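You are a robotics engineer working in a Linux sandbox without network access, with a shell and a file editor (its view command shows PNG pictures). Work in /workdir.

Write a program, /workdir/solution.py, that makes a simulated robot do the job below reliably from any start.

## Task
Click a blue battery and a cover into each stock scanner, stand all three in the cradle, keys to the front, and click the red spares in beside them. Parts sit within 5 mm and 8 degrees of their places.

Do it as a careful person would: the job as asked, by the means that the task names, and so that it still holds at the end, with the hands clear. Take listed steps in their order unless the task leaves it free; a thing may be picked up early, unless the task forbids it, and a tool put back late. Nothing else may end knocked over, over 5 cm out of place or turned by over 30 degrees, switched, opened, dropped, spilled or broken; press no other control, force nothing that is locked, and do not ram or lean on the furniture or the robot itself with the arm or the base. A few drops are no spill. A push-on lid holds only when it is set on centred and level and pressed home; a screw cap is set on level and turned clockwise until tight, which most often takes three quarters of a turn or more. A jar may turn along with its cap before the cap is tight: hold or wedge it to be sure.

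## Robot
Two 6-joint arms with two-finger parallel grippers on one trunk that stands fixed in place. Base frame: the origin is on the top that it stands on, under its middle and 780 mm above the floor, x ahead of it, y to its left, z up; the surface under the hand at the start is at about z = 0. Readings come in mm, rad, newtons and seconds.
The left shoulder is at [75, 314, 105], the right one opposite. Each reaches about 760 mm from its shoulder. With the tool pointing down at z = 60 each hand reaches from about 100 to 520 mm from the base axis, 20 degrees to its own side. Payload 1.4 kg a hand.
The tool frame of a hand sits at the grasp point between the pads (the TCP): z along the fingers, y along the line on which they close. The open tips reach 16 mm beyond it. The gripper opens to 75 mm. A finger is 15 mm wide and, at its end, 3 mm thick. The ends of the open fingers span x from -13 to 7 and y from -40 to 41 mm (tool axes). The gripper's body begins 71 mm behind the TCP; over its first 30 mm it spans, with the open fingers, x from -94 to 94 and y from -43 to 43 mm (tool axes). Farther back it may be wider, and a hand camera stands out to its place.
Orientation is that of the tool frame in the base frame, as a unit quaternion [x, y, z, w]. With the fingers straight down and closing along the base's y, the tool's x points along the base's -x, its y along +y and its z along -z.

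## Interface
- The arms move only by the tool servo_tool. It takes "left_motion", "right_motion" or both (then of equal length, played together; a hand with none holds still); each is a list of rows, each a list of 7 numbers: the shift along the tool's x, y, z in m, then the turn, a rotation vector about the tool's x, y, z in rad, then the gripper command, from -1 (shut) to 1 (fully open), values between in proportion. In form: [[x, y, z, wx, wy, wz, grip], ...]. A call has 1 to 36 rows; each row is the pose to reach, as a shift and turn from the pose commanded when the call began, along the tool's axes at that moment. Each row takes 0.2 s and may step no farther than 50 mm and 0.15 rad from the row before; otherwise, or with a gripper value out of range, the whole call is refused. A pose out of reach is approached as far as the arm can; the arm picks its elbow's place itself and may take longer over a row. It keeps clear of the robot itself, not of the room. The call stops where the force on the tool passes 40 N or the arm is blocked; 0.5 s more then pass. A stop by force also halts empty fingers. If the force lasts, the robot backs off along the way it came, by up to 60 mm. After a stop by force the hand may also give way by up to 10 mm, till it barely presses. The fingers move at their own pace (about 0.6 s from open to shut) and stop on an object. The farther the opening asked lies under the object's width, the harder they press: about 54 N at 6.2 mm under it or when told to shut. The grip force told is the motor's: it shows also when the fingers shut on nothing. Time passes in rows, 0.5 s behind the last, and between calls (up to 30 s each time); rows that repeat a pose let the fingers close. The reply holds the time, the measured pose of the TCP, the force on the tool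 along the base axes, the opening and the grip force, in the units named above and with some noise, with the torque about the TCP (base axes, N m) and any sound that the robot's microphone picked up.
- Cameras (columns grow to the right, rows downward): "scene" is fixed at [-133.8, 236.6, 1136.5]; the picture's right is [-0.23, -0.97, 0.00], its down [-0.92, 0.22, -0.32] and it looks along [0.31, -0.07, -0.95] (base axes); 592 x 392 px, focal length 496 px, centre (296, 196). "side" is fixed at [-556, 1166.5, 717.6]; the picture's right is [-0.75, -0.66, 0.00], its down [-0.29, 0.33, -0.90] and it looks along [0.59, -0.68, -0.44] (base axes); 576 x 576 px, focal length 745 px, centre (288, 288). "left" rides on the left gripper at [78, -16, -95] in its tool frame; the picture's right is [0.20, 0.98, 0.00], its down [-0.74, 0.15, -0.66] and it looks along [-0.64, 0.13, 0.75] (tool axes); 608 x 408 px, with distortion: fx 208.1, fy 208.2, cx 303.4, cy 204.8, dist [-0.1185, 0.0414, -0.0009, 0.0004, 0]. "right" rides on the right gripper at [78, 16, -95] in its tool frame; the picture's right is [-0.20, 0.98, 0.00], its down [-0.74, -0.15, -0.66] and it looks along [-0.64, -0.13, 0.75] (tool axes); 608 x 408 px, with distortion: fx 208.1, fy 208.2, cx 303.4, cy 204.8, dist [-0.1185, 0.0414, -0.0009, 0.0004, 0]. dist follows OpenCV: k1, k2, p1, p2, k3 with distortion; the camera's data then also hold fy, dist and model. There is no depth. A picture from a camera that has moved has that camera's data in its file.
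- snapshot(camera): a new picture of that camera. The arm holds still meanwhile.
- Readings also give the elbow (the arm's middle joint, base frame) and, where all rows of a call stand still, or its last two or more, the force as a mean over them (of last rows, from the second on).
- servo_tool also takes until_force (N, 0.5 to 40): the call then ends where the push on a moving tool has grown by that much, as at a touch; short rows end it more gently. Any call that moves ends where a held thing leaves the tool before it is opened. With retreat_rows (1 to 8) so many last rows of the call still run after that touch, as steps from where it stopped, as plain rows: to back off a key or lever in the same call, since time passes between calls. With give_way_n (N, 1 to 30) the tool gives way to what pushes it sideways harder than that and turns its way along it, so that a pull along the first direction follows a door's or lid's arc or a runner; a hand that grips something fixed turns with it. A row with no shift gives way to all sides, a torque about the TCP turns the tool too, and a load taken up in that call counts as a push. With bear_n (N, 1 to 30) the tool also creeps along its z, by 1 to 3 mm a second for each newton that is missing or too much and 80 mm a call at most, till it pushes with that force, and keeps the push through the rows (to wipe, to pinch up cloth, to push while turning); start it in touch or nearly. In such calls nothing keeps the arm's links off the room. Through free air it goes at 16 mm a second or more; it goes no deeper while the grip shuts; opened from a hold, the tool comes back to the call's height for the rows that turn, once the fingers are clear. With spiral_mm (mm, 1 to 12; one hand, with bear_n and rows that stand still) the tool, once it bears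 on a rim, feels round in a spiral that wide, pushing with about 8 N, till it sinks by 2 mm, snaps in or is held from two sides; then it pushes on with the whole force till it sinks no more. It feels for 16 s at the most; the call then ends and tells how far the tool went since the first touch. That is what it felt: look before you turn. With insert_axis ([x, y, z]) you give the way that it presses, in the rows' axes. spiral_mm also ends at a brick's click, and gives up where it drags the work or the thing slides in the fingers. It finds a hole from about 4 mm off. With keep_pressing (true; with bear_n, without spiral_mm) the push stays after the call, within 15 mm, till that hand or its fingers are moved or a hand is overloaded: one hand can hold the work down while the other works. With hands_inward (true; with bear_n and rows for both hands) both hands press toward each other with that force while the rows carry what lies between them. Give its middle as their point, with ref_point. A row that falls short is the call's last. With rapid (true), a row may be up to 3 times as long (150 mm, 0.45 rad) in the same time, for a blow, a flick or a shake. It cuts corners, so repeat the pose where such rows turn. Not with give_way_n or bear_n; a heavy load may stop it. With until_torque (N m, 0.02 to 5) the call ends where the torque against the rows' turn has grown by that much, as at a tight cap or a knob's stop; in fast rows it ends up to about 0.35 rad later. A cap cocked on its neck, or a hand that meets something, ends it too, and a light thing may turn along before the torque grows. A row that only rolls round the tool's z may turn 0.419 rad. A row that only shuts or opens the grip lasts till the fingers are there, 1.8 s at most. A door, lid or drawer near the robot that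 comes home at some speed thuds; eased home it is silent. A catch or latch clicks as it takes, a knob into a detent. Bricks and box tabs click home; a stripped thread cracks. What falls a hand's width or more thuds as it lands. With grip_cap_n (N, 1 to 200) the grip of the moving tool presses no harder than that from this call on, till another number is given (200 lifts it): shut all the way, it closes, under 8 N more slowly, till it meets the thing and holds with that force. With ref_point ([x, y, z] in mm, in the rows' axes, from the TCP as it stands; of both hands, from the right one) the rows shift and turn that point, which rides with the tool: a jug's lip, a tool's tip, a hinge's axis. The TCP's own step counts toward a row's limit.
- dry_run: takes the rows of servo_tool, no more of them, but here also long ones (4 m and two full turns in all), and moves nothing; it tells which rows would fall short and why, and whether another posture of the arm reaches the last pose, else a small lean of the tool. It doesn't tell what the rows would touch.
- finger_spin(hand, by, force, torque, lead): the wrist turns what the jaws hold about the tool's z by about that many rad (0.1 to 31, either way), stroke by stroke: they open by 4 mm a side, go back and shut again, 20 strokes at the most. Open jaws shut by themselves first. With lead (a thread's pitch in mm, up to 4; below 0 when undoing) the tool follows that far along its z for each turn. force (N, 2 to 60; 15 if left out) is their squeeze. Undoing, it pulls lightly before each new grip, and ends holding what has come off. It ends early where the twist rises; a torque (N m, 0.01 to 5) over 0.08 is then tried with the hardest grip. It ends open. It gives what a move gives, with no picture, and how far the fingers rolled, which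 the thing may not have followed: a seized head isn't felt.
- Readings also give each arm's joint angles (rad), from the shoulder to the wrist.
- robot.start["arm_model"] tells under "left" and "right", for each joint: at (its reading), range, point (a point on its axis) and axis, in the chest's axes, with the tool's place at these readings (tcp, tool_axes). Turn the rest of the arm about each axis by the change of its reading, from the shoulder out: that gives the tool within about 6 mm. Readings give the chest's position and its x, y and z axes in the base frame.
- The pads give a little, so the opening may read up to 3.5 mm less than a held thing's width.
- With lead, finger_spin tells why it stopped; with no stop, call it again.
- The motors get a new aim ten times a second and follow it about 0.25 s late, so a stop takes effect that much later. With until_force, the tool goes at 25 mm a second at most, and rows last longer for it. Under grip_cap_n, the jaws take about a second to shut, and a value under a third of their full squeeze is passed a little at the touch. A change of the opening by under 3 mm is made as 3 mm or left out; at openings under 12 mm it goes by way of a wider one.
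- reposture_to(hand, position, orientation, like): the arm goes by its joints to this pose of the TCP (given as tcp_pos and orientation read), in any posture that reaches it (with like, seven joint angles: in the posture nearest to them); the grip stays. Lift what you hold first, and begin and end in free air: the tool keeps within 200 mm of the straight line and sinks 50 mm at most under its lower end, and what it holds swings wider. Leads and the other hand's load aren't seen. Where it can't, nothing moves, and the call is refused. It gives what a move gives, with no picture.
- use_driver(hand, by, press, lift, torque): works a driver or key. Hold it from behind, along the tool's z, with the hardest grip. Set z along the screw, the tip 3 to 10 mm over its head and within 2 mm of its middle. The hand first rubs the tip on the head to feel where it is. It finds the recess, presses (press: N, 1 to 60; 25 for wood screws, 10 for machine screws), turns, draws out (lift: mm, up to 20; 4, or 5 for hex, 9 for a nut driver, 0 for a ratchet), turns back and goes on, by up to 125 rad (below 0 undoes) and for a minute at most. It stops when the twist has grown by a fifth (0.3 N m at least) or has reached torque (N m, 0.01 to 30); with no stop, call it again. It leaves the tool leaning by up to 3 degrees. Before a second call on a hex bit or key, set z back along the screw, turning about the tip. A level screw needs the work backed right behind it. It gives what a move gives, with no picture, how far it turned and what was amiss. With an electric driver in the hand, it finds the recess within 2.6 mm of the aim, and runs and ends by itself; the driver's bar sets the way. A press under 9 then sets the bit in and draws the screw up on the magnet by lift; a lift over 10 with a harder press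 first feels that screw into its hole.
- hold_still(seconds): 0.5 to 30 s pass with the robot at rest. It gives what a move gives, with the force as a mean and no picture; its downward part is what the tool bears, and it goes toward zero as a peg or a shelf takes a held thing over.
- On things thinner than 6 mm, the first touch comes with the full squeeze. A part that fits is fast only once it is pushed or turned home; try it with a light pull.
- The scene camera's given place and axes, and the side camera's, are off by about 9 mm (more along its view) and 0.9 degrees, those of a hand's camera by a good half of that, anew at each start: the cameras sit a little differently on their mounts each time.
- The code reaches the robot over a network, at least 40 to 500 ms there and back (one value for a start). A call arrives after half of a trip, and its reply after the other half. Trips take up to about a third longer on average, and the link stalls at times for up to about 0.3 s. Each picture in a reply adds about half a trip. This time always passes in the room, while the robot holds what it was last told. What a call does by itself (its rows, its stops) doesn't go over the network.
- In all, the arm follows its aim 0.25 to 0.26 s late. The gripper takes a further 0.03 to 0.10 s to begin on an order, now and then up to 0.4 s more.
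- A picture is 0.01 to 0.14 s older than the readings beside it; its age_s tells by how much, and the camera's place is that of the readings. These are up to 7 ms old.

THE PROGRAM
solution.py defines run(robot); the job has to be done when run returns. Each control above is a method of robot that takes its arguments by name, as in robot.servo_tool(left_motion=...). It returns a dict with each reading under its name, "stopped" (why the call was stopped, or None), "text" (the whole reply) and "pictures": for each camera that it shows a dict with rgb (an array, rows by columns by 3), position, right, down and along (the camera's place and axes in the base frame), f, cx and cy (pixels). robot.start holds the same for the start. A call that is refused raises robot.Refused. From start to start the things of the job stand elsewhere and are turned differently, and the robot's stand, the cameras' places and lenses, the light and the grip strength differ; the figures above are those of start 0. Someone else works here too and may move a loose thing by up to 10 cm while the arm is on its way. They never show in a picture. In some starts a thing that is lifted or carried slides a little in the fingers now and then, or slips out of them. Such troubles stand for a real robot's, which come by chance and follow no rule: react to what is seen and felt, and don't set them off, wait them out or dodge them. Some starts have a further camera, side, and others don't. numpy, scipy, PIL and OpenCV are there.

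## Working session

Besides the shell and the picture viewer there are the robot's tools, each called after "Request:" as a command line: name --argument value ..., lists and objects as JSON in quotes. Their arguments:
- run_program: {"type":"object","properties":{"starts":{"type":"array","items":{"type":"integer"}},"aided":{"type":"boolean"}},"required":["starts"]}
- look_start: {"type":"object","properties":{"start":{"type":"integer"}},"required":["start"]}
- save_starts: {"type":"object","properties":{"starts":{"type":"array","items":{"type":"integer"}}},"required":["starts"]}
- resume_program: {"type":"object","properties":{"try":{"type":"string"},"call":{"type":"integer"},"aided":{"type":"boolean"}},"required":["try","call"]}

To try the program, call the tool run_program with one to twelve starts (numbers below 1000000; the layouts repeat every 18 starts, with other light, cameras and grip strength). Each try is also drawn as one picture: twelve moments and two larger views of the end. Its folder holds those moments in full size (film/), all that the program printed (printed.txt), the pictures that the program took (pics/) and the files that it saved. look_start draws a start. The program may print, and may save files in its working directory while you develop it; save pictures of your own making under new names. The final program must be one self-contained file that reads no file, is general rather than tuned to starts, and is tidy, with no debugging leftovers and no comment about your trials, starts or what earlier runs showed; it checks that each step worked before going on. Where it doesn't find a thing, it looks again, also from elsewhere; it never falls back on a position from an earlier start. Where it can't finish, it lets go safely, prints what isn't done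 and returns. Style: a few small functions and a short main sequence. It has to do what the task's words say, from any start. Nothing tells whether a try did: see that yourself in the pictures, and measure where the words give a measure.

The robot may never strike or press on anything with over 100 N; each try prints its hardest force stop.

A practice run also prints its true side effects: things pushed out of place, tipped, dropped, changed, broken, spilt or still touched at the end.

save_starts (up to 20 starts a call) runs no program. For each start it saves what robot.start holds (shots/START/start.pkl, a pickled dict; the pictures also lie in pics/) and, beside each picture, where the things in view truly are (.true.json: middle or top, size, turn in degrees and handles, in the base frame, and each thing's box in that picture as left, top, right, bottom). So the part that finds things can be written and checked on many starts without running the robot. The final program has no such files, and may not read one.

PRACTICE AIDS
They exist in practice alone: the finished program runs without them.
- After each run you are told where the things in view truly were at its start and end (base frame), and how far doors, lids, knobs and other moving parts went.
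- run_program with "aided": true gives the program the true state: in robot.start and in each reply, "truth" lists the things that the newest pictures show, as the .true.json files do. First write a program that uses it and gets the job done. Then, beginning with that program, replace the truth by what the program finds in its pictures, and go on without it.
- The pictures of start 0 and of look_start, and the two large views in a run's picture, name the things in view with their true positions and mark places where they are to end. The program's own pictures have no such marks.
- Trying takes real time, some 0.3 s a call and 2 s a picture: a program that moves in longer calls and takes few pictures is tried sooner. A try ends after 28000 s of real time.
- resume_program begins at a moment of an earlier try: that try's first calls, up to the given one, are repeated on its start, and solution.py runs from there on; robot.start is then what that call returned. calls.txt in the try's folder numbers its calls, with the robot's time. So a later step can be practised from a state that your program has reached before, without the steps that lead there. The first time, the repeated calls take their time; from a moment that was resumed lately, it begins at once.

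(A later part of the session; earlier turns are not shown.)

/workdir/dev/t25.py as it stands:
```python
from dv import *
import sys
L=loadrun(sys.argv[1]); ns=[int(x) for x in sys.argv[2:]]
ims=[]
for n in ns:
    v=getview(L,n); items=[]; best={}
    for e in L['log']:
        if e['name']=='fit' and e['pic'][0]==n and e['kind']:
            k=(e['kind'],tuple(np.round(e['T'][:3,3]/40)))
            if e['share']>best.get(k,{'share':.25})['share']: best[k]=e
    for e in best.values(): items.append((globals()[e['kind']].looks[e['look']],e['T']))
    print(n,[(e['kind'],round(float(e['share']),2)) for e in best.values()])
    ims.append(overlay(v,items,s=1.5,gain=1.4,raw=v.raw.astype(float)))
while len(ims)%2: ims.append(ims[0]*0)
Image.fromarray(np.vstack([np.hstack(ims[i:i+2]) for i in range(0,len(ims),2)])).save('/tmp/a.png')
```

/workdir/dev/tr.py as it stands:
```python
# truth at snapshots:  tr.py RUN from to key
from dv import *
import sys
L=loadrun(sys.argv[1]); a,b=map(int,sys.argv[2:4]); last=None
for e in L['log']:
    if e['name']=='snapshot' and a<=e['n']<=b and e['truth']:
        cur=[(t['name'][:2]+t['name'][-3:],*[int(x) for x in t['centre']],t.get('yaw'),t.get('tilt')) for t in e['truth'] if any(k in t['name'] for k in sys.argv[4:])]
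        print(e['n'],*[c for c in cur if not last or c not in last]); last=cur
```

View /tmp/a.png

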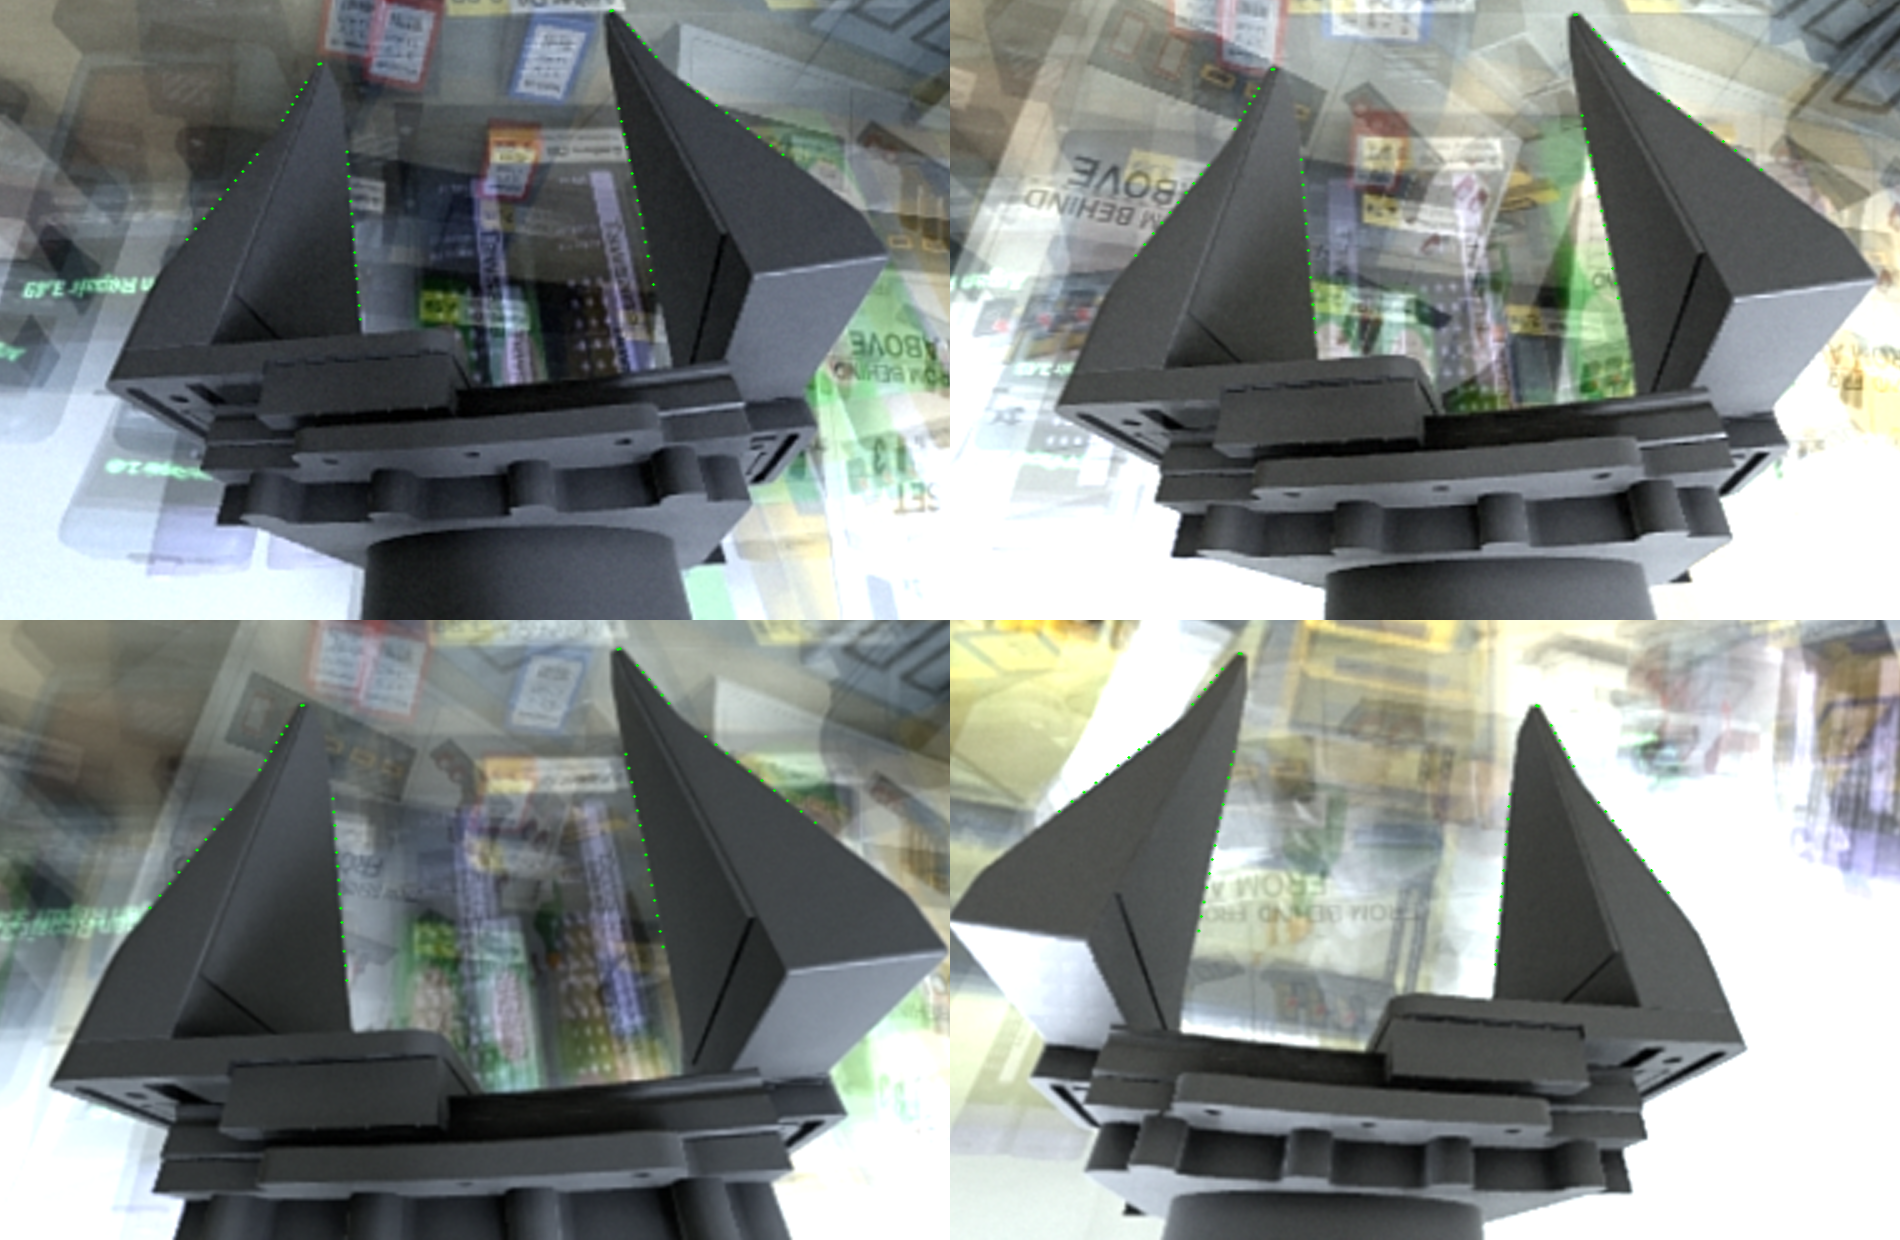

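```bash
cd /workdir/dev
grep -n -B12 -A14 "upright scanner is not in the fingers" ../runs/022_start2/dev.txt | cut -c1-260; grep -n -B6 -A10 "spare is not in the fingers" ../runs/022_start6/dev.txt | cut -c1-260; python3 tr.py 022_start2 525 596 stock | head -8; grep -n "46\|force stop\|40 N" ../runs/022_start6/dev.txt | grep -i stop | grep -v TOUCH | cut -c1-300
```

```text
362-[423]   obs scanner with cover [279.6  -8.8   9.4 -89.8] miss [-0.4 -1.1 -0.1 -0.2 -0.1  0.1] chi 1 0 dq [-1.2 -0.7  1.1  0.3 -1.2 -1.7]
363-[425]     right t=781 {'until_force': 12} p [278.0, -15.2, 27.9] F [0.3, -0.4, 0.1] w 64.6 | 
364-[426] grasp scanner with cover [  15.    0.   18. -180.    0.    0.] [ 0.3  0.1  0.4 -0.1 -0.2 -0.2]
365-[428] inhand scanner with cover 0.76 [ 0.7  0.2  0.2  0.6 -0.3 -0.7] 0.77 [ 0.8  0.2  0.2  0.6 -0.5 -0.6]
366-[430] inhand scanner with cover 0.71 [ 0.7  0.1  0.2  0.5 -0.3 -0.6] 0.74 [ 0.8  0.1  0.2  0.5 -0.5 -0.6]
367-[432] inhand scanner with cover 0.62 [ 0.7  0.3  0.3  0.4 -0.4 -0.9] 0.61 [ 0.7  0.4  0.3  0.6 -0.6 -0.9]
368-[436] keys 0.95 [-0.9 -3.5  0.5 -0.7 -1.  -0.3]
369-[439] keys 0.96 [0.5 1.6 0.4 0.  0.1 0.3]
370-[441] keys 0.92 [ 1.3 -1.1  1.2  0.3  0.1 -0.2]
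371-[444] keys 0.96 [ 0.2  0.1  0.3 -0.   0.1 -0.2]
372-[450] inhand upright scanner 0.96 [ 5.2  0.8  0.2 -0.5 -1.5  0.3] 0.96 [ 5.   0.8 -0.1 -0.2 -1.9  0.4]
373-[451]     left t=832 {} p [277.9, 154.9, 222.5] F [1.6, -0.3, 0.0] w 0.0 | stopped in row 13 (left hand): the held thing left the tool; the commanded pose is now the measured one
374:[451] TROUBLE the upright scanner is not in the fingers
375-[453] STEP stand
376-[458] locate scanner with cover 0.78
377-[458]   obs scanner with cover [121.6  -8.8  -0.1 -91. ] miss [ 0.9  0.4  0.3 -0.5  0.3  0.2] chi 3 0 dq [-1.2 -0.7  1.1  0.4 -1.5 -1.8]
378-[461] track scanner with cover 0.74
379-[461]   obs scanner with cover [122.2  -9.8  -0.2 -90.9] miss [ 0.4  1.   0.3 -0.5  0.1 -0.2] chi 3 0 dq [-1.1 -0.5  1.   0.4 -1.3 -1.7]
380-[463]     right t=859 {'until_force': 12} p [120.9, -17.6, 19.8] F [0.6, -0.1, 0.2] w 64.6 | 
381-[464] grasp scanner with cover [  15.    0.   18. -180.    0.    0.] [-0.2  0.5 -0.3 -0.1 -0.3 -0.2]
382-[466] inhand scanner with cover 0.64 [ 0.1 -0.3  0.3  0.2  0.2 -0. ] 0.64 [ 0.1 -0.3  0.4  0.3  0.3 -0. ]
383-[468] inhand scanner with cover 0.26 [ 0.4  2.2 -1.  -1.6  0.3  0.6] 0.35 [ -3.6   0.6 -12.4   1.4  15.    0.6]
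384-[470] inhand scanner with cover 0.13 [ 1.2  2.5  1.3 -1.4 -0.2  0.5] 0.39 [ -1.2   1.  -13.3   1.8  19.2  -0.3]
385-[474] keys 0.98 [  0.   -2.7 -28.3  -0.6  -1.    0.3]
386-[476] keys 0.97 [-0.8  0.7 -0.8 -0.1  0.1 -0. ]
387-[479] keys 0.95 [ 0.7 -0.2  0.5 -0.   0.2 -0. ]
388-[484] keys 0.96 [ 0.2 -0.8  0.9 -0.   0.1 -0.1]
675-[600] grasp red spare [  0.   0.  24.   0. 180.   0.] [ 0.   0.   0.8 -0.4  0.1 -0.2]
676-[601]     right t=982 {} p [385.0, -157.7, 30.4] F [-0.2, 1.2, -1.1] w 33.3 | stops so far: 1, the hardest at 46 N
677-[602] inhand red spare 0.96 [-0.5  0.  -0.9  0.5 -0.2  0.2] 0.94 [-1.2  0.2 -0.1  0.6  0.3  0.1]
678-[603]     right t=984 {} p [385.6, -158.0, 63.6] F [-0.7, -0.4, -1.8] w 33.3 | stops so far: 1, the hardest at 46 N
679-[604] inhand red spare 1.00 [-0.5  0.  -1.   0.4 -0.2  0.1] 0.91 [-1.2  0.1 -0.2  0.6  0.2  0.1]
680-[605]     right t=989 {} p [311.3, -96.2, 151.5] F [1.0, 1.5, 0.2] w 0.0 | heard: thud / stops so far: 1, the hardest at 46 N / stopped in row 23 (right hand): the held thing left the tool; the commanded pose is now the measured one
681:[605] TROUBLE the red spare is not in the fingers
682-[606]     right t=990 {} p [311.4, -96.0, 151.3] F [-1.0, 0.3, 0.7] w 12.0 | stops so far: 1, the hardest at 46 N
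683-[607]     right t=992 {} p [311.0, -96.5, 174.1] F [-0.1, -0.8, -0.3] w 12.0 | right hand out of reach, approached as far as the arm can: row 3 (row 3: joint 4 at its end (1 is at the shoulder); short by 15.0 mm and 0.0 rad) / stops so far: 1, the hardest 
684-[607] STEP add_spare
685-[608]     left t=993 {} p [143.9, 496.8, 148.4] F [0.5, -0.7, -0.7] w 65.5 | stops so far: 1, the hardest at 46 N
686-[609]     right t=996 {} p [279.2, -123.9, 154.0] F [0.7, 0.1, 0.3] w 12.0 | stops so far: 1, the hardest at 46 N
687-[611]     right t=1001 {} p [311.8, -157.6, 154.2] F [-0.6, 0.6, -0.2] w 12.0 | stops so far: 1, the hardest at 46 N
688-[612]  note red spare 0.79 [381.9 -61.1   2.1   9.5]
689-[612]   obs red spare [ 312.6 -114.3    6.    74.8] miss [ 69.6 -52.9  -3.9   2.4  -0.2 -65.3] chi 18 0 dq [-2.7 -0.4  1.2  0.9  0.2  2.9]
690-[613]     right t=1007 {} p [380.9, -40.2, 75.0] F [-1.0, -0.5, -0.8] w 12.0 | stops so far: 1, the hardest at 46 N
691-[614]     right t=1008 {} p [381.2, -41.0, 75.1] F [-0.3, 1.0, 0.5] w 45.1 | stops so far: 1, the hardest at 46 N
525 ('stner', 169, 126, 28, -140.0, 13) ('stner', 245, 330, 95, -90.0, 90) ('stner', 250, 405, 95, -90.0, 94)
527
529
531
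533
535
537
540
298:[329]     right t=516 {'until_force': 6} p [200.9, 17.1, 52.3] F [-0.4, -1.3, 6.3] w 46.8 | stops so far: 1, the hardest at 46 N / stopped in row 1 (right hand): the force on the tool passed its limit at 46 N (the readings are from after the stop); the commanded pose is now the measured one
300:[330]     right t=519 {'bear_n': 14, 'insert_axis': [0.07703265889861116, -0.011607715718374613, 0.9969609974310997]} p [200.8, 16.8, 51.6] F [-0.2, -0.9, 13.3] w 46.8 | stops so far: 1, the hardest at 46 N
302:[331]     right t=536 {'bear_n': 10, 'insert_axis': [0.07697447037145759, -0.011685912916824645, 0.9969645782826668], 'spiral_mm': 3} p [203.1, 16.0, 52.3] F [-0.4, 0.6, 9.4] w 46.8 | the right tool went since the first touch: [0.5, -0.5, 0.3] / stops so far: 1, the hardest at 46 N
304:[332]     right t=538 {'bear_n': 22, 'insert_axis': [0.07260078343840676, -0.018546516066451097, 0.9971886245770797]} p [203.1, 15.4, 50.8] F [-2.3, 0.9, 20.9] w 46.8 | stops so far: 1, the hardest at 46 N
306:[333]     right t=542 {'bear_n': 30, 'insert_axis': [0.07685390103027859, -0.02041415584673867, 0.9968333562524356]} p [202.3, 13.2, 46.5] F [-1.2, 2.1, 29.0] w 46.8 | stops so far: 1, the hardest at 46 N
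308:[334]     right t=542 {} p [203.0, 15.7, 52.0] F [-1.3, -1.7, 8.2] w 46.8 | stops so far: 1, the hardest at 46 N
309:[335]     right t=544 {} p [204.4, 16.5, 91.6] F [-0.8, -0.1, -0.8] w 46.8 | stops so far: 1, the hardest at 46 N
310:[336]     right t=546 {} p [117.3, 20.0, 88.4] F [-0.3, 2.1, -0.4] w 46.8 | stops so far: 1, the hardest at 46 N
314:[338]     right t=548 {} p [116.5, 22.8, 63.4] F [0.4, 0.3, 0.7] w 46.8 | stops so far: 1, the hardest at 46 N
315:[339]     right t=549 {} p [116.9, 22.8, 61.0] F [-0.5, -0.9, 0.1] w 46.8 | stops so far: 1, the hardest at 46 N
316:[340]     right t=550 {} p [118.0, 23.0, 61.4] F [-0.2, -0.1, 0.0] w 46.8 | stops so far: 1, the hardest at 46 N
317:[341]     right t=551 {} p [115.9, 23.1, 61.9] F [0.3, 0.4, -0.8] w 46.8 | stops so far: 1, the hardest at 46 N
318:[342]     right t=552 {} p [116.9, 22.8, 62.0] F [-0.1, -0.8, -1.5] w 46.8 | stops so far: 1, the hardest at 46 N
323:[344]     right t=553 {} p [116.1, 22.5, 51.5] F [0.3, -1.0, 0.2] w 46.8 | stops so far: 1, the hardest at 46 N
328:[346]     right t=554 {} p [116.6, 23.0, 49.2] F [1.1, 1.7, 0.0] w 46.8 | stops so far: 1, the hardest at 46 N
329:[347]     right t=556 {} p [115.4, 23.9, 49.4] F [1.5, 1.2, 0.1] w 46.8 | stops so far: 1, the hardest at 46 N
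333:[349]     right t=561 {'bear_n': 8, 'insert_axis': [0.03736496026267512, -0.019210722923715055, 0.9991170141026126], 'spiral_mm': 4} p [114.5, 21.8, 42.9] F [-0.4, 2.5, 2.2] w 46.8 | the right tool went since the first touch: [-0.4, -1.6, -5.9] / stops so far: 1, the hardest at 46 N / stopped in
335:[350]     right t=564 {'bear_n': 14, 'insert_axis': [0.0036540113144621247, -0.00971794695676508, 0.9999461034017092]} p [114.0, 21.6, 41.7] F [0.4, 1.4, 14.7] w 46.8 | stops so far: 1, the hardest at 46 N
337:[351]     right t=581 {'bear_n': 10, 'insert_axis': [0.005084264312837988, -0.011152505118944006, 0.9999248831217129], 'spiral_mm': 3} p [113.9, 21.4, 42.2] F [0.8, 0.9, 7.4] w 46.8 | the right tool went since the first touch: [-0.2, -0.3, 0.0] / stops so far: 1, the hardest at 46 N
339:[352]     right t=584 {'bear_n': 22, 'insert_axis': [0.009508359478971783, -0.012971874693562572, 0.99987065241808]} p [113.6, 20.7, 40.9] F [2.3, 2.2, 22.6] w 46.8 | stops so far: 1, the hardest at 46 N
341:[353]     right t=587 {'bear_n': 30, 'insert_axis': [0.012386354271833926, -0.007185814341914904, 0.9998974658934279]} p [113.2, 18.2, 37.7] F [2.8, 4.4, 29.6] w 46.8 | stops so far: 1, the hardest at 46 N
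343:[354]     right t=588 {} p [114.1, 20.9, 42.2] F [-0.4, -1.9, 5.2] w 46.8 | stops so far: 1, the hardest at 46 N
344:[355]     right t=590 {} p [113.7, 21.3, 83.2] F [0.4, 0.7, -1.7] w 46.8 | stops so far: 1, the hardest at 46 N
346:[356]     right t=591 {} p [113.7, 21.8, 90.9] F [-0.2, 0.8, -0.1] w 46.8 | stops so far: 1, the hardest at 46 N
348:[357]     left t=592 {} p [145.4, 499.5, 149.3] F [-0.6, 0.0, 0.0] w 65.5 | stops so far: 1, the hardest at 46 N
349:[358]     right t=594 {} p [201.1, 17.0, 95.1] F [-1.0, -1.2, 0.1] w 46.8 | stops so far: 1, the hardest at 46 N
353:[360]     right t=595 {} p [202.2, 19.0, 70.6] F [0.6, 0.5, 0.5] w 46.8 | stops so far: 1, the hardest at 46 N
358:[362]     right t=597 {} p [203.0, 20.1, 60.6] F [-0.8, 0.2, -1.2] w 46.8 | stops so far: 1, the hardest at 46 N
359:[363]     right t=598 {} p [203.1, 20.6, 58.6] F [-1.0, -0.9, -0.4] w 46.8 | stops so far: 1, the hardest at 46 N
360:[364]     right t=599 {} p [202.1, 20.8, 58.9] F [-0.8, 0.1, -0.2] w 46.8 | stops so far: 1, the hardest at 46 N
361:[365]     right t=600 {} p [202.6, 19.8, 59.7] F [0.8, 1.3, -0.5] w 46.8 | stops so far: 1, the hardest at 46 N
366:[367]     right t=601 {} p [202.3, 19.5, 58.7] F [0.6, 0.6, -0.6] w 46.8 | stops so far: 1, the hardest at 46 N
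367:[368]     right t=602 {} p [202.6, 19.9, 58.3] F [0.9, 1.3, 0.4] w 46.8 | stops so far: 1, the hardest at 46 N
371:[370]     right t=606 {'bear_n': 14, 'insert_axis': [0.06769831346642466, -0.00861691833419163, 0.9976686258834779]} p [202.2, 18.7, 51.0] F [1.1, 0.3, 14.6] w 46.8 | stops so far: 1, the hardest at 46 N
373:[371]     right t=623 {'bear_n': 10, 'insert_axis': [0.06772914175341023, -0.008587728196637886, 0.9976667851952224], 'spiral_mm': 3} p [202.4, 18.5, 50.7] F [-0.8, -0.7, 7.2] w 46.8 | the right tool went since the first touch: [-0.2, -0.5, -0.9] / stops so far: 1, the hardest at 46 N
375:[372]     right t=626 {'bear_n': 22, 'insert_axis': [0.049125258047949406, -0.009248409046034349, 0.9987498064840082]} p [202.2, 18.5, 47.9] F [-1.7, 0.2, 21.8] w 46.8 | heard: snap / stops so far: 1, the hardest at 46 N
377:[373]     right t=627 {} p [202.5, 19.8, 49.5] F [-0.5, -2.4, 2.7] w 46.8 | stops so far: 1, the hardest at 46 N
378:[374]     right t=628 {} p [203.8, 22.0, 48.8] F [-0.5, -1.0, 0.0] w 58.8 | stops so far: 1, the hardest at 46 N
379:[375]     right t=630 {} p [204.2, 23.8, 98.1] F [0.4, -0.5, -2.2] w 58.8 | stops so far: 1, the hardest at 46 N
381:[376]     left t=631 {} p [145.4, 499.6, 149.3] F [0.0, -0.8, 0.3] w 65.5 | stops so far: 1, the hardest at 46 N
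382:[377]     right t=638 {} p [472.4, -159.4, 74.9] F [1.1, 0.3, 1.1] w 58.8 | stops so far: 1, the hardest at 46 N
383:[378]     right t=639 {} p [472.3, -159.4, 74.8] F [0.8, 2.2, 0.2] w 58.8 | stops so far: 1, the hardest at 46 N
386:[380]     right t=640 {} p [471.5, -161.1, 55.1] F [-0.4, 0.0, 0.3] w 58.8 | stops so far: 1, the hardest at 46 N
389:[382]     right t=641 {} p [470.3, -161.3, 48.7] F [1.0, 0.8, -0.1] w 58.8 | stops so far: 1, the hardest at 46 N
390:[383]     right t=642 {} p [471.1, -160.1, 50.6] F [-1.3, -1.0, -1.1] w 58.8 | stops so far: 1, the hardest at 46 N
391:[384]     right t=644 {'until_force': 12} p [470.3, -160.7, 29.2] F [0.4, 0.0, 0.8] w 58.8 | stops so far: 1, the hardest at 46 N
392:[385]     right t=645 {} p [470.9, -160.3, 28.7] F [-1.8, 0.4, -0.5] w 58.8 | stops so far: 1, the hardest at 46 N
394:[386]     right t=646 {} p [471.1, -160.2, 29.6] F [2.3, 0.9, 2.0] w 46.8 | stops so far: 1, the hardest at 46 N
396:[388]     right t=648 {} p [470.6, -160.5, 61.7] F [0.7, -0.3, -0.1] w 46.8 | stops so far: 1, the hardest at 46 N
398:[390]     right t=656 {} p [117.8, 19.2, 92.6] F [-0.7, -0.8, -0.6] w 46.8 | stops so far: 1, the hardest at 46 N
402:[392]     right t=658 {} p [114.9, 17.6, 68.3] F [-0.1, -1.5, -0.3] w 46.8 | stops so far: 1, the hardest at 46 N
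403:[393]     right t=658 {} p [115.4, 17.7, 68.2] F [-0.2, 0.3, 1.2] w 46.8 | stops so far: 1, the hardest at 46 N
408:[395]     right t=660 {} p [116.3, 18.1, 56.8] F [0.6, 0.4, -0.3] w 46.8 | stops so far: 1, the hardest at 46 N
413:[397]     right t=662 {} p [115.0, 22.3, 55.4] F [0.7, -0.5, 0.4] w 46.8 | stops so far: 1, the hardest at 46 N
417:[399]     right t=664 {} p [115.7, 22.5, 51.5] F [0.6, -0.5, -1.7] w 46.8 | stops so far: 1, the hardest at 46 N
418:[400]     right t=665 {} p [115.8, 22.6, 52.1] F [0.4, 0.3, -0.4] w 58.8 | stops so far: 1, the hardest at 46 N
419:[401]     right t=666 {} p [116.0, 20.7, 101.3] F [0.9, 0.2, -0.5] w 58.8 | stops so far: 1, the hardest at 46 N
421:[402]     left t=668 {} p [145.4, 499.6, 149.3] F [-0.3, -0.1, 0.2] w 65.5 | stops so far: 1, the hardest at 46 N
422:[403]     right t=670 {} p [201.3, -10.9, 75.2] F [-1.1, -0.6, -0.8] w 58.8 | stops so far: 1, the hardest at 46 N
423:[404]     right t=671 {} p [201.4, -11.0, 74.8] F [0.0, -1.2, 0.0] w 64.7 | stops so far: 1, the hardest at 46 N
426:[406]     right t=672 {} p [202.6, -9.6, 53.1] F [-1.3, -2.2, 0.3] w 64.7 | stops so far: 1, the hardest at 46 N
429:[408]     right t=674 {} p [203.4, -8.7, 49.0] F [0.2, -0.6, 0.4] w 64.7 | stops so far: 1, the hardest at 46 N
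430:[409]     right t=676 {'until_force': 12} p [202.6, -8.0, 27.9] F [0.4, 1.5, 2.0] w 64.7 | stops so far: 1, the hardest at 46 N
431:[410]     right t=677 {} p [203.4, -8.6, 27.8] F [-0.9, 1.6, 5.8] w 64.7 | stops so far: 1, the hardest at 46 N
433:[411]     right t=678 {} p [203.4, -8.6, 27.7] F [0.0, 1.5, 5.0] w 53.5 | stops so far: 1, the hardest at 46 N
435:[413]     right t=680 {} p [203.6, -9.2, 60.0] F [0.3, 0.1, -2.8] w 53.5 | stops so far: 1, the hardest at 46 N
437:[415]     right t=686 {} p [216.9, 14.7, 130.7] F [0.1, -0.2, -2.6] w 53.5 | stops so far: 1, the hardest at 46 N
439:[417]     left t=687 {} p [145.6, 498.7, 149.9] F [1.0, 0.7, -0.6] w 75.0 | stops so far: 1, the hardest at 46 N
440:[418]     left t=695 {} p [264.9, 162.9, 219.3] F [0.9, -0.6, -0.2] w 75.0 | stops so far: 1, the hardest at 46 N
441:[419]     left t=698 {} p [224.9, 109.6, 235.0] F [0.7, -0.3, 0.7] w 75.0 | stops so far: 1, the hardest at 46 N
443:[421]     left t=700 {} p [223.3, 84.2, 210.1] F [0.0, -0.3, 0.3] w 75.0 | stops so far: 1, the hardest at 46 N
444:[422]     left t=701 {} p [224.9, 85.3, 208.6] F [0.8, 0.0, 0.2] w 75.0 | stops so far: 1, the hardest at 46 N
446:[424]     left t=702 {} p [226.2, 70.3, 194.6] F [-0.5, 0.5, -0.4] w 75.0 | stops so far: 1, the hardest at 46 N
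447:[425]     left t=703 {} p [225.0, 69.4, 195.4] F [0.0, 0.5, 0.4] w 75.0 | stops so far: 1, the hardest at 46 N
449:[427]     left t=705 {} p [225.9, 50.9, 177.9] F [0.5, 0.7, 1.9] w 75.0 | stops so far: 1, the hardest at 46 N
451:[429]     left t=706 {} p [226.4, 50.4, 177.4] F [-0.4, 0.8, 0.6] w 75.0 | stops so far: 1, the hardest at 46 N
< truncated lines 129-173 >
...8.6, 191.1] F [-0.3, -0.5, -2.5] w 53.5 | stops so far: 1, the hardest at 46 N
529:[491]     left t=812 {} p [248.7, 328.6, 191.1] F [-0.5, -0.4, -2.4] w 53.5 | stops so far: 1, the hardest at 46 N
530:[492]     left t=813 {} p [248.0, 329.3, 190.2] F [0.1, -0.2, -1.1] w 53.5 | stops so far: 1, the hardest at 46 N
534:[494]     left t=817 {} p [248.4, 328.8, 149.7] F [-1.1, 0.4, 0.6] w 65.5 | stops so far: 1, the hardest at 46 N
535:[495]     left t=818 {} p [249.0, 329.0, 199.5] F [-1.1, -0.2, -1.0] w 65.5 | stops so far: 1, the hardest at 46 N
537:[496]     left t=824 {} p [142.6, 497.5, 149.6] F [1.3, -0.1, -1.0] w 65.5 | stops so far: 1, the hardest at 46 N
538:[497]     right t=830 {} p [115.6, -8.6, 64.9] F [0.3, -1.4, 0.2] w 74.5 | stops so far: 1, the hardest at 46 N
539:[498]     right t=831 {} p [115.7, -8.5, 64.9] F [-0.3, -0.4, 0.7] w 65.5 | stops so far: 1, the hardest at 46 N
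542:[500]     right t=833 {} p [116.1, -6.2, 45.2] F [0.4, 0.3, 1.0] w 65.5 | stops so far: 1, the hardest at 46 N
545:[502]     right t=834 {} p [116.2, -6.1, 41.5] F [0.3, 0.1, 0.2] w 65.5 | stops so far: 1, the hardest at 46 N
546:[503]     right t=836 {'until_force': 12} p [115.1, -6.3, 20.5] F [-0.1, 0.1, 2.1] w 65.5 | stops so far: 1, the hardest at 46 N
547:[504]     right t=837 {} p [116.0, -6.4, 20.5] F [-0.5, -1.0, 1.2] w 65.5 | stops so far: 1, the hardest at 46 N
549:[505]     right t=838 {} p [116.4, -6.4, 20.4] F [0.3, 1.8, 3.6] w 53.5 | stops so far: 1, the hardest at 46 N
551:[507]     right t=840 {} p [117.0, -6.0, 52.3] F [0.8, 0.7, -2.2] w 53.5 | stops so far: 1, the hardest at 46 N
553:[509]     right t=846 {} p [216.8, 14.9, 132.7] F [0.6, 0.9, -2.0] w 53.5 | stops so far: 1, the hardest at 46 N
555:[511]     left t=848 {} p [142.4, 498.2, 149.5] F [-0.7, -1.7, 1.3] w 75.0 | stops so far: 1, the hardest at 46 N
556:[512]     left t=856 {} p [270.1, 172.7, 232.7] F [-0.1, -0.4, 1.3] w 75.0 | stops so far: 1, the hardest at 46 N
557:[513]     left t=859 {} p [227.8, 110.4, 232.8] F [0.7, 0.5, 0.8] w 75.0 | stops so far: 1, the hardest at 46 N
559:[515]     left t=861 {} p [222.9, 84.8, 209.9] F [0.6, -0.4, 0.7] w 75.0 | stops so far: 1, the hardest at 46 N
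561:[517]     left t=862 {} p [225.0, 70.1, 197.8] F [0.2, 0.6, 0.1] w 75.0 | stops so far: 1, the hardest at 46 N
562:[518]     left t=863 {} p [225.1, 69.6, 195.0] F [-0.8, 0.8, -1.7] w 75.0 | stops so far: 1, the hardest at 46 N
563:[519]     left t=864 {} p [224.8, 69.8, 196.4] F [-0.9, 1.0, -0.6] w 75.0 | stops so far: 1, the hardest at 46 N
565:[521]     left t=866 {} p [224.2, 51.6, 179.6] F [0.2, 0.2, 0.4] w 75.0 | stops so far: 1, the hardest at 46 N
566:[522]     left t=867 {} p [226.1, 52.2, 178.8] F [0.4, 0.0, -0.3] w 75.0 | stops so far: 1, the hardest at 46 N
568:[524]     left t=868 {} p [227.2, 50.3, 179.4] F [-0.6, 1.0, -1.1] w 75.0 | stops so far: 1, the hardest at 46 N
569:[525]     left t=869 {} p [226.0, 50.5, 179.1] F [0.5, -0.2, 0.9] w 53.5 | stops so far: 1, the hardest at 46 N
570:[526]     right t=870 {} p [218.0, 17.3, 137.4] F [-0.1, 0.2, 0.2] w 74.5 | stops so far: 1, the hardest at 46 N
571:[527]     right t=872 {} p [220.1, -27.5, 158.4] F [-0.7, 0.0, 0.5] w 74.5 | stops so far: 1, the hardest at 46 N
572:[528]     right t=879 {} p [294.4, -247.8, 154.4] F [0.2, -0.1, -0.4] w 74.5 | stops so far: 1, the hardest at 46 N
574:[530]     left t=886 {} p [249.6, 258.7, 207.9] F [0.4, -0.7, -1.9] w 53.5 | stops so far: 1, the hardest at 46 N
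578:[532]     left t=887 {} p [246.4, 261.3, 194.8] F [1.2, 0.0, -0.9] w 53.5 | stops so far: 1, the hardest at 46 N
579:[533]     left t=888 {} p [246.6, 260.6, 195.1] F [0.3, -0.2, -2.5] w 53.5 | stops so far: 1, the hardest at 46 N
584:[535]     left t=890 {} p [247.3, 261.2, 191.0] F [0.6, 0.0, -1.5] w 53.5 | stops so far: 1, the hardest at 46 N
585:[536]     left t=891 {} p [247.6, 260.3, 190.6] F [-0.3, -0.4, -2.1] w 53.5 | stops so far: 1, the hardest at 46 N
589:[538]     left t=894 {} p [249.0, 259.8, 155.2] F [0.0, -0.6, -0.7] w 65.5 | stops so far: 1, the hardest at 46 N
590:[539]     left t=896 {} p [250.1, 259.6, 204.2] F [-1.0, 0.1, -0.3] w 65.5 | stops so far: 1, the hardest at 46 N
592:[540]     left t=901 {} p [142.3, 498.4, 150.3] F [0.2, 0.0, 0.5] w 65.5 | stops so far: 1, the hardest at 46 N
593:[541]     right t=908 {} p [308.2, -236.4, 77.5] F [-0.8, -0.3, -1.1] w 74.5 | stops so far: 1, the hardest at 46 N
594:[542]     right t=909 {} p [308.4, -236.3, 77.5] F [0.0, -0.2, -0.2] w 66.6 | stops so far: 1, the hardest at 46 N
597:[544]     right t=910 {} p [306.0, -234.3, 57.4] F [0.1, -1.0, 0.1] w 66.6 | stops so far: 1, the hardest at 46 N
600:[546]     right t=911 {} p [304.7, -232.5, 52.3] F [-0.4, 0.2, 1.0] w 66.6 | stops so far: 1, the hardest at 46 N
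601:[547]     right t=913 {'until_force': 12} p [305.8, -232.0, 31.7] F [-0.4, 0.2, 1.3] w 66.6 | stops so far: 1, the hardest at 46 N
602:[548]     right t=914 {} p [305.7, -232.0, 31.7] F [0.3, -0.2, -0.3] w 66.6 | stops so far: 1, the hardest at 46 N
604:[549]     right t=915 {} p [305.4, -232.4, 31.9] F [1.8, 1.2, 4.1] w 55.2 | stops so far: 1, the hardest at 46 N
606:[551]     right t=917 {} p [305.6, -232.7, 66.3] F [0.7, 0.0, -1.3] w 55.2 | stops so far: 1, the hardest at 46 N
608:[553]     right t=921 {} p [203.4, -0.3, 73.0] F [0.2, -1.1, -1.1] w 55.2 | stops so far: 1, the hardest at 46 N
610:[555]     right t=923 {} p [203.7, -1.2, 57.9] F [0.4, 1.2, -0.3] w 55.2 | stops so far: 1, the hardest at 46 N
611:[556]     right t=924 {} p [204.4, -0.1, 58.0] F [0.2, -1.9, -1.7] w 55.2 | stops so far: 1, the hardest at 46 N
614:[558]     right t=927 {} p [205.5, -0.8, 34.4] F [-1.1, -0.2, -0.4] w 67.2 | stops so far: 1, the hardest at 46 N
615:[559]     right t=928 {} p [204.7, -0.5, 83.4] F [0.4, 0.6, -0.1] w 67.2 | stops so far: 1, the hardest at 46 N
618:[561]     right t=932 {} p [205.7, -3.9, 86.8] F [-0.8, 0.9, -0.2] w 67.2 | stops so far: 1, the hardest at 46 N
619:[562]     right t=933 {} p [205.7, -3.9, 86.8] F [0.8, 0.6, -0.6] w 67.2 | stops so far: 1, the hardest at 46 N
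622:[564]     right t=934 {} p [206.7, -1.0, 66.1] F [0.1, 0.2, 0.6] w 67.2 | stops so far: 1, the hardest at 46 N
623:[565]     right t=935 {} p [205.8, -1.4, 64.5] F [0.4, 0.1, 0.5] w 67.2 | stops so far: 1, the hardest at 46 N
626:[567]     right t=937 {} p [205.4, -0.8, 61.3] F [0.1, -0.2, 1.0] w 67.2 | stops so far: 1, the hardest at 46 N
627:[568]     right t=938 {'until_force': 12} p [204.7, -0.7, 39.4] F [0.5, 0.7, -0.1] w 67.2 | stops so far: 1, the hardest at 46 N
628:[569]     right t=939 {} p [206.9, -0.9, 38.6] F [-1.0, -0.5, -0.2] w 67.2 | stops so far: 1, the hardest at 46 N
629:[570]     right t=940 {} p [205.2, -0.5, 39.7] F [-1.0, -1.2, -0.4] w 67.2 | stops so far: 1, the hardest at 46 N
631:[571]     right t=942 {} p [205.2, -0.6, 39.7] F [0.4, -0.4, -0.2] w 55.2 | stops so far: 1, the hardest at 46 N
633:[573]     right t=944 {} p [204.9, -1.6, 72.9] F [-0.1, 0.2, -1.2] w 55.2 | stops so far: 1, the hardest at 46 N
635:[575]     right t=948 {} p [240.6, 192.0, 94.2] F [-0.5, -1.5, -1.3] w 55.2 | stops so far: 1, the hardest at 46 N
639:[577]     right t=949 {} p [241.3, 196.4, 74.3] F [0.6, 0.6, -0.4] w 55.2 | stops so far: 1, the hardest at 46 N
644:[579]     right t=951 {} p [241.4, 197.7, 66.9] F [0.1, -0.4, 0.8] w 55.2 | stops so far: 1, the hardest at 46 N
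645:[580]     right t=952 {} p [241.8, 197.4, 64.3] F [-0.1, -1.1, -0.9] w 55.2 | stops so far: 1, the hardest at 46 N
650:[582]     right t=953 {} p [242.9, 196.8, 64.1] F [-0.1, 0.4, -0.6] w 55.2 | stops so far: 1, the hardest at 46 N
651:[583]     right t=954 {} p [242.2, 194.4, 62.5] F [-0.6, -1.6, -1.5] w 55.2 | stops so far: 1, the hardest at 46 N
652:[584]     right t=955 {} p [243.7, 196.5, 67.6] F [-0.1, -1.9, -0.6] w 55.2 | stops so far: 1, the hardest at 46 N
653:[585]     right t=956 {} p [241.6, 194.7, 62.7] F [1.2, 0.8, -1.2] w 55.2 | stops so far: 1, the hardest at 46 N
654:[586]     right t=957 {} p [241.8, 195.7, 64.4] F [1.2, 1.1, -0.8] w 55.2 | stops so far: 1, the hardest at 46 N
658:[588]     right t=962 {'bear_n': 14, 'insert_axis': [0.5789390155329903, -0.010121929316970606, 0.8153080171570858]} p [243.0, 196.2, 53.8] F [-2.9, -3.6, 13.8] w 55.2 | heard: snap / stops so far: 1, the hardest at 46 N
660:[589]     right t=963 {} p [243.0, 196.3, 55.3] F [-1.4, -2.5, 3.8] w 55.2 | stops so far: 1, the hardest at 46 N
661:[590]     right t=964 {} p [242.9, 196.9, 52.8] F [-0.4, -2.7, -0.2] w 67.2 | stops so far: 1, the hardest at 46 N
662:[591]     right t=966 {} p [243.0, 196.0, 101.1] F [0.3, 0.3, -1.4] w 67.2 | stops so far: 1, the hardest at 46 N
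664:[592]     left t=967 {} p [144.1, 496.9, 148.5] F [0.0, 1.0, 0.6] w 65.5 | stops so far: 1, the hardest at 46 N
665:[593]     right t=974 {} p [387.8, -158.8, 80.3] F [1.6, 0.2, 0.2] w 67.2 | stops so far: 1, the hardest at 46 N
666:[594]     right t=975 {} p [388.4, -158.4, 81.3] F [-0.5, -0.1, -0.4] w 45.1 | stops so far: 1, the hardest at 46 N
669:[596]     right t=977 {} p [384.1, -159.1, 55.8] F [1.7, 0.7, 0.2] w 45.1 | stops so far: 1, the hardest at 46 N
672:[598]     right t=978 {} p [384.6, -158.9, 52.9] F [-0.3, 0.9, 0.7] w 45.1 | stops so far: 1, the hardest at 46 N
673:[599]     right t=980 {'until_force': 12} p [385.5, -158.5, 31.4] F [-0.1, -0.4, 0.7] w 45.1 | stops so far: 1, the hardest at 46 N
674:[600]     right t=980 {} p [385.1, -158.5, 30.2] F [-0.9, -0.2, 0.1] w 45.1 | stops so far: 1, the hardest at 46 N
676:[601]     right t=982 {} p [385.0, -157.7, 30.4] F [-0.2, 1.2, -1.1] w 33.3 | stops so far: 1, the hardest at 46 N
678:[603]     right t=984 {} p [385.6, -158.0, 63.6] F [-0.7, -0.4, -1.8] w 33.3 | stops so far: 1, the hardest at 46 N
680:[605]     right t=989 {} p [311.3, -96.2, 151.5] F [1.0, 1.5, 0.2] w 0.0 | heard: thud / stops so far: 1, the hardest at 46 N / stopped in row 23 (right hand): the held thing left the tool; the commanded pose is now the measured one
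682:[606]     right t=990 {} p [311.4, -96.0, 151.3] F [-1.0, 0.3, 0.7] w 12.0 | stops so far: 1, the hardest at 46 N
683:[607]     right t=992 {} p [311.0, -96.5, 174.1] F [-0.1, -0.8, -0.3] w 12.0 | right hand out of reach, approached as far as the arm can: row 3 (row 3: joint 4 at its end (1 is at the shoulder); short by 15.0 mm and 0.0 rad) / stops so far: 1, the hardest at 46 N
685:[608]     left t=993 {} p [143.9, 496.8, 148.4] F [0.5, -0.7, -0.7] w 65.5 | stops so far: 1, the hardest at 46 N
686:[609]     right t=996 {} p [279.2, -123.9, 154.0] F [0.7, 0.1, 0.3] w 12.0 | stops so far: 1, the hardest at 46 N
687:[611]     right t=1001 {} p [311.8, -157.6, 154.2] F [-0.6, 0.6, -0.2] w 12.0 | stops so far: 1, the hardest at 46 N
690:[613]     right t=1007 {} p [380.9, -40.2, 75.0] F [-1.0, -0.5, -0.8] w 12.0 | stops so far: 1, the hardest at 46 N
691:[614]     right t=1008 {} p [381.2, -41.0, 75.1] F [-0.3, 1.0, 0.5] w 45.1 | stops so far: 1, the hardest at 46 N
694:[616]     right t=1010 {} p [382.6, -38.0, 55.3] F [-0.2, -0.8, 0.4] w 45.1 | stops so far: 1, the hardest at 46 N
695:[617]     right t=1010 {} p [383.0, -38.0, 52.2] F [-0.2, 1.1, 0.2] w 45.1 | stops so far: 1, the hardest at 46 N
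696:[618]     right t=1012 {} p [382.8, -37.9, 52.9] F [0.1, 0.5, -0.2] w 45.1 | stops so far: 1, the hardest at 46 N
699:[620]     right t=1013 {} p [382.8, -37.0, 51.0] F [-0.6, -0.4, -0.3] w 45.1 | stops so far: 1, the hardest at 46 N
700:[621]     right t=1014 {} p [382.9, -37.5, 50.1] F [0.3, -0.5, 0.7] w 45.1 | stops so far: 1, the hardest at 46 N
701:[622]     right t=1015 {'until_force': 12} p [381.8, -37.6, 27.5] F [0.4, -1.3, 0.0] w 45.1 | stops so far: 1, the hardest at 46 N
702:[623]     right t=1016 {} p [382.8, -36.2, 28.1] F [-1.4, -0.6, 0.2] w 45.1 | stops so far: 1, the hardest at 46 N
703:[624]     right t=1018 {} p [382.2, -37.6, 28.0] F [0.2, 0.7, -0.9] w 45.1 | stops so far: 1, the hardest at 46 N
705:[625]     right t=1019 {} p [381.7, -37.5, 28.2] F [1.2, 0.8, 1.3] w 33.3 | stops so far: 1, the hardest at 46 N
707:[627]     right t=1020 {} p [381.2, -38.7, 62.4] F [-0.2, 0.5, -1.7] w 33.3 | stops so far: 1, the hardest at 46 N
709:[629]     right t=1026 {} p [239.1, 133.5, 93.6] F [0.1, -1.1, -1.5] w 33.0 | stops so far: 1, the hardest at 46 N
713:[631]     right t=1028 {} p [243.6, 127.3, 71.3] F [1.0, 1.3, 0.0] w 33.0 | stops so far: 1, the hardest at 46 N
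714:[632]     right t=1029 {} p [245.1, 129.4, 72.6] F [-0.7, -1.8, -1.1] w 33.0 | stops so far: 1, the hardest at 46 N
715:[633]     right t=1030 {} p [242.4, 128.3, 71.2] F [0.8, 0.9, -0.9] w 33.0 | stops so far: 1, the hardest at 46 N
716:[634]     right t=1031 {} p [242.9, 128.4, 71.9] F [0.2, -0.2, -0.3] w 33.0 | stops so far: 1, the hardest at 46 N
717:[635]     right t=1032 {} p [243.7, 129.1, 73.0] F [-0.1, -1.2, -0.4] w 33.0 | stops so far: 1, the hardest at 46 N
722:[637]     right t=1033 {} p [244.1, 127.1, 61.2] F [-0.2, -0.9, -0.9] w 33.0 | stops so far: 1, the hardest at 46 N
723:[638]     right t=1034 {} p [244.1, 129.6, 60.6] F [-0.2, -1.0, -0.9] w 33.0 | stops so far: 1, the hardest at 46 N
724:[639]     right t=1035 {} p [243.4, 127.8, 59.0] F [-0.1, 1.9, -1.1] w 33.0 | stops so far: 1, the hardest at 46 N
725:[640]     right t=1036 {} p [244.2, 128.9, 62.8] F [-0.3, -2.8, -1.0] w 33.0 | stops so far: 1, the hardest at 46 N
726:[641]     right t=1038 {} p [243.8, 128.6, 60.3] F [0.5, 0.2, -1.3] w 33.0 | stops so far: 1, the hardest at 46 N
731:[643]     right t=1039 {} p [243.2, 128.8, 60.6] F [-1.4, -1.8, -2.3] w 33.0 | stops so far: 1, the hardest at 46 N
735:[645]     right t=1043 {'bear_n': 14, 'insert_axis': [0.28525089194505077, 0.007727577680940519, 0.9584217303399016]} p [242.9, 128.6, 51.3] F [0.0, 0.3, 13.3] w 33.0 | stops so far: 1, the hardest at 46 N
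737:[646]     right t=1060 {'bear_n': 10, 'insert_axis': [0.28764942151286194, 0.003878254704169353, 0.9577279203634813], 'spiral_mm': 3} p [241.3, 129.6, 51.7] F [0.3, -4.7, 6.4] w 33.0 | the right tool went since the first touch: [-0.5, 0.0, 0.2] / stops so far: 1, the hardest at 46 N
739:[647]     right t=1063 {'bear_n': 22, 'insert_axis': [0.2976413336603335, 0.012752291038057782, 0.954592591407544]} p [241.4, 128.9, 48.7] F [0.1, -3.0, 19.9] w 33.0 | heard: snap / stops so far: 1, the hardest at 46 N
741:[648]     right t=1064 {} p [241.8, 129.3, 50.7] F [-0.5, -5.9, 4.5] w 33.0 | stops so far: 1, the hardest at 46 N
742:[649]     right t=1065 {} p [239.7, 131.4, 46.4] F [-1.7, -1.5, -0.2] w 45.1 | stops so far: 1, the hardest at 46 N
743:[650]     right t=1067 {} p [239.5, 130.4, 95.0] F [0.3, -0.5, -1.1] w 45.1 | stops so far: 1, the hardest at 46 N
745:[651]     left t=1068 {} p [144.1, 497.4, 148.8] F [-0.9, -1.1, -0.9] w 65.5 | stops so far: 1, the hardest at 46 N
747:[652]     right t=1074 {} p [292.5, -251.4, 155.7] F [1.3, 0.2, 0.7] w 45.1 | stops so far: 1, the hardest at 46 N
```

```bash
cd /workdir/dev; sed -n '/^\[305\]/,/^\[330\]/p' ../runs/022_start6/dev.txt | cut -c1-200;  sed -n '/^\[300\]/,/^\[320\]/p' ../runs/022_start1/dev.txt | cut -c1-200; rm -f /tmp/a.png; python3 t25.py 022_start6 313 315 317 323
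```

```text
[305]     right t=488 {'until_force': 12} p [473.0, -246.4, 29.2] F [0.0, 0.3, 0.5] w 58.8 | 
[306] grasp cover [  0.    0.   20.5   0.  170.    0. ] [ 0.3  0.   0.9  0.1  0.1 -0. ]
[308] inhand cover 0.92 [-0.4 -0.4  0.2 -0.4 -0.4 -0.5] 0.83 [-0.9 -0.4  0.6 -0.4 -0.2 -0.4]
[310] inhand cover 0.88 [-0.4 -0.4  0.3 -0.4 -0.6 -0.4] 0.83 [-0.7 -0.4  0.5 -0.5 -0.5 -0.4]
[312] inhand cover 0.74 [ 0.1 -0.3  0.5 -0.4  0.3 -0.4] 0.71 [-1.  -0.4  0.7 -0.8 -0.  -0.3]
[312] locate scanner with battery 0.83
[312]   obs scanner with battery [210.4 -11.4  10.8 -92. ] miss [ 1.7 -1.2  0.   0.3  1.6 -0.4] chi 7 0 dq [-2.6 -0.5  1.   1.1  0.1  2.7]
[317] inhand cover 0.78 [ 0.1 -0.5  0.5 -0.6  0.4 -0.6] 0.78 [ 0.1 -0.7  0.4 -1.1  0.6 -0.8]
[317] track scanner with battery 0.75
[317]   obs scanner with battery [209.9 -12.4  10.4 -92.2] miss [ 1.2 -0.   0.   0.5  0.7 -0. ] chi 2 0 dq [-2.5 -0.5  0.9  1.1  0.2  2.6]
[317] TRUE cover true-est [7.5 0.4 0. ] tilt 1 dyaw 0 est [ 1.8 -0.5 20.5 -0.4 -0.  -0.2]
[323] inhand cover 0.57 [-0.4 -0.1  1.   0.6 -2.6  0.3] 0.72 [ 0.4 -0.5  0.4 -1.  -6.2 -0.1]
[323] track scanner with battery 0.00
[323] TRUE cover true-est [5.4 0.6 1.1] tilt 7 dyaw 0 est [-0.3 -0.3  8.4 -0.2 -6.3  0.3]
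[328] over [-1.3  0.1  8.7 -0.1 -0.1 -0.1]
[329]     right t=516 {'until_force': 6} p [200.9, 17.1, 52.3] F [-0.4, -1.3, 6.3] w 46.8 | stops so far: 1, the hardest at 46 N / stopped in row 1 (right hand): the force on the tool passed its limit
[329] touch [ 3.   0.3  2.2 -0.2 -0.6  0. ]
[330]     right t=519 {'bear_n': 14, 'insert_axis': [0.07703265889861116, -0.011607715718374613, 0.9969609974310997]} p [200.8, 16.8, 51.6] F [-0.2, -0.9, 13.3] w 46.8 | stops so far: 1, the hardest aTraceback (most recent call last):
  File "/workdir/dev/t25.py", line 6, in <module>
    v=getview(L,n); items=[]; best={}
  File "/workdir/dev/dv.py", line 19, in getview
    e=next(e for e in L['log'] if e['n']==n and e['name']=='snapshot'); cam=e['kw']['camera']
StopIteration
```

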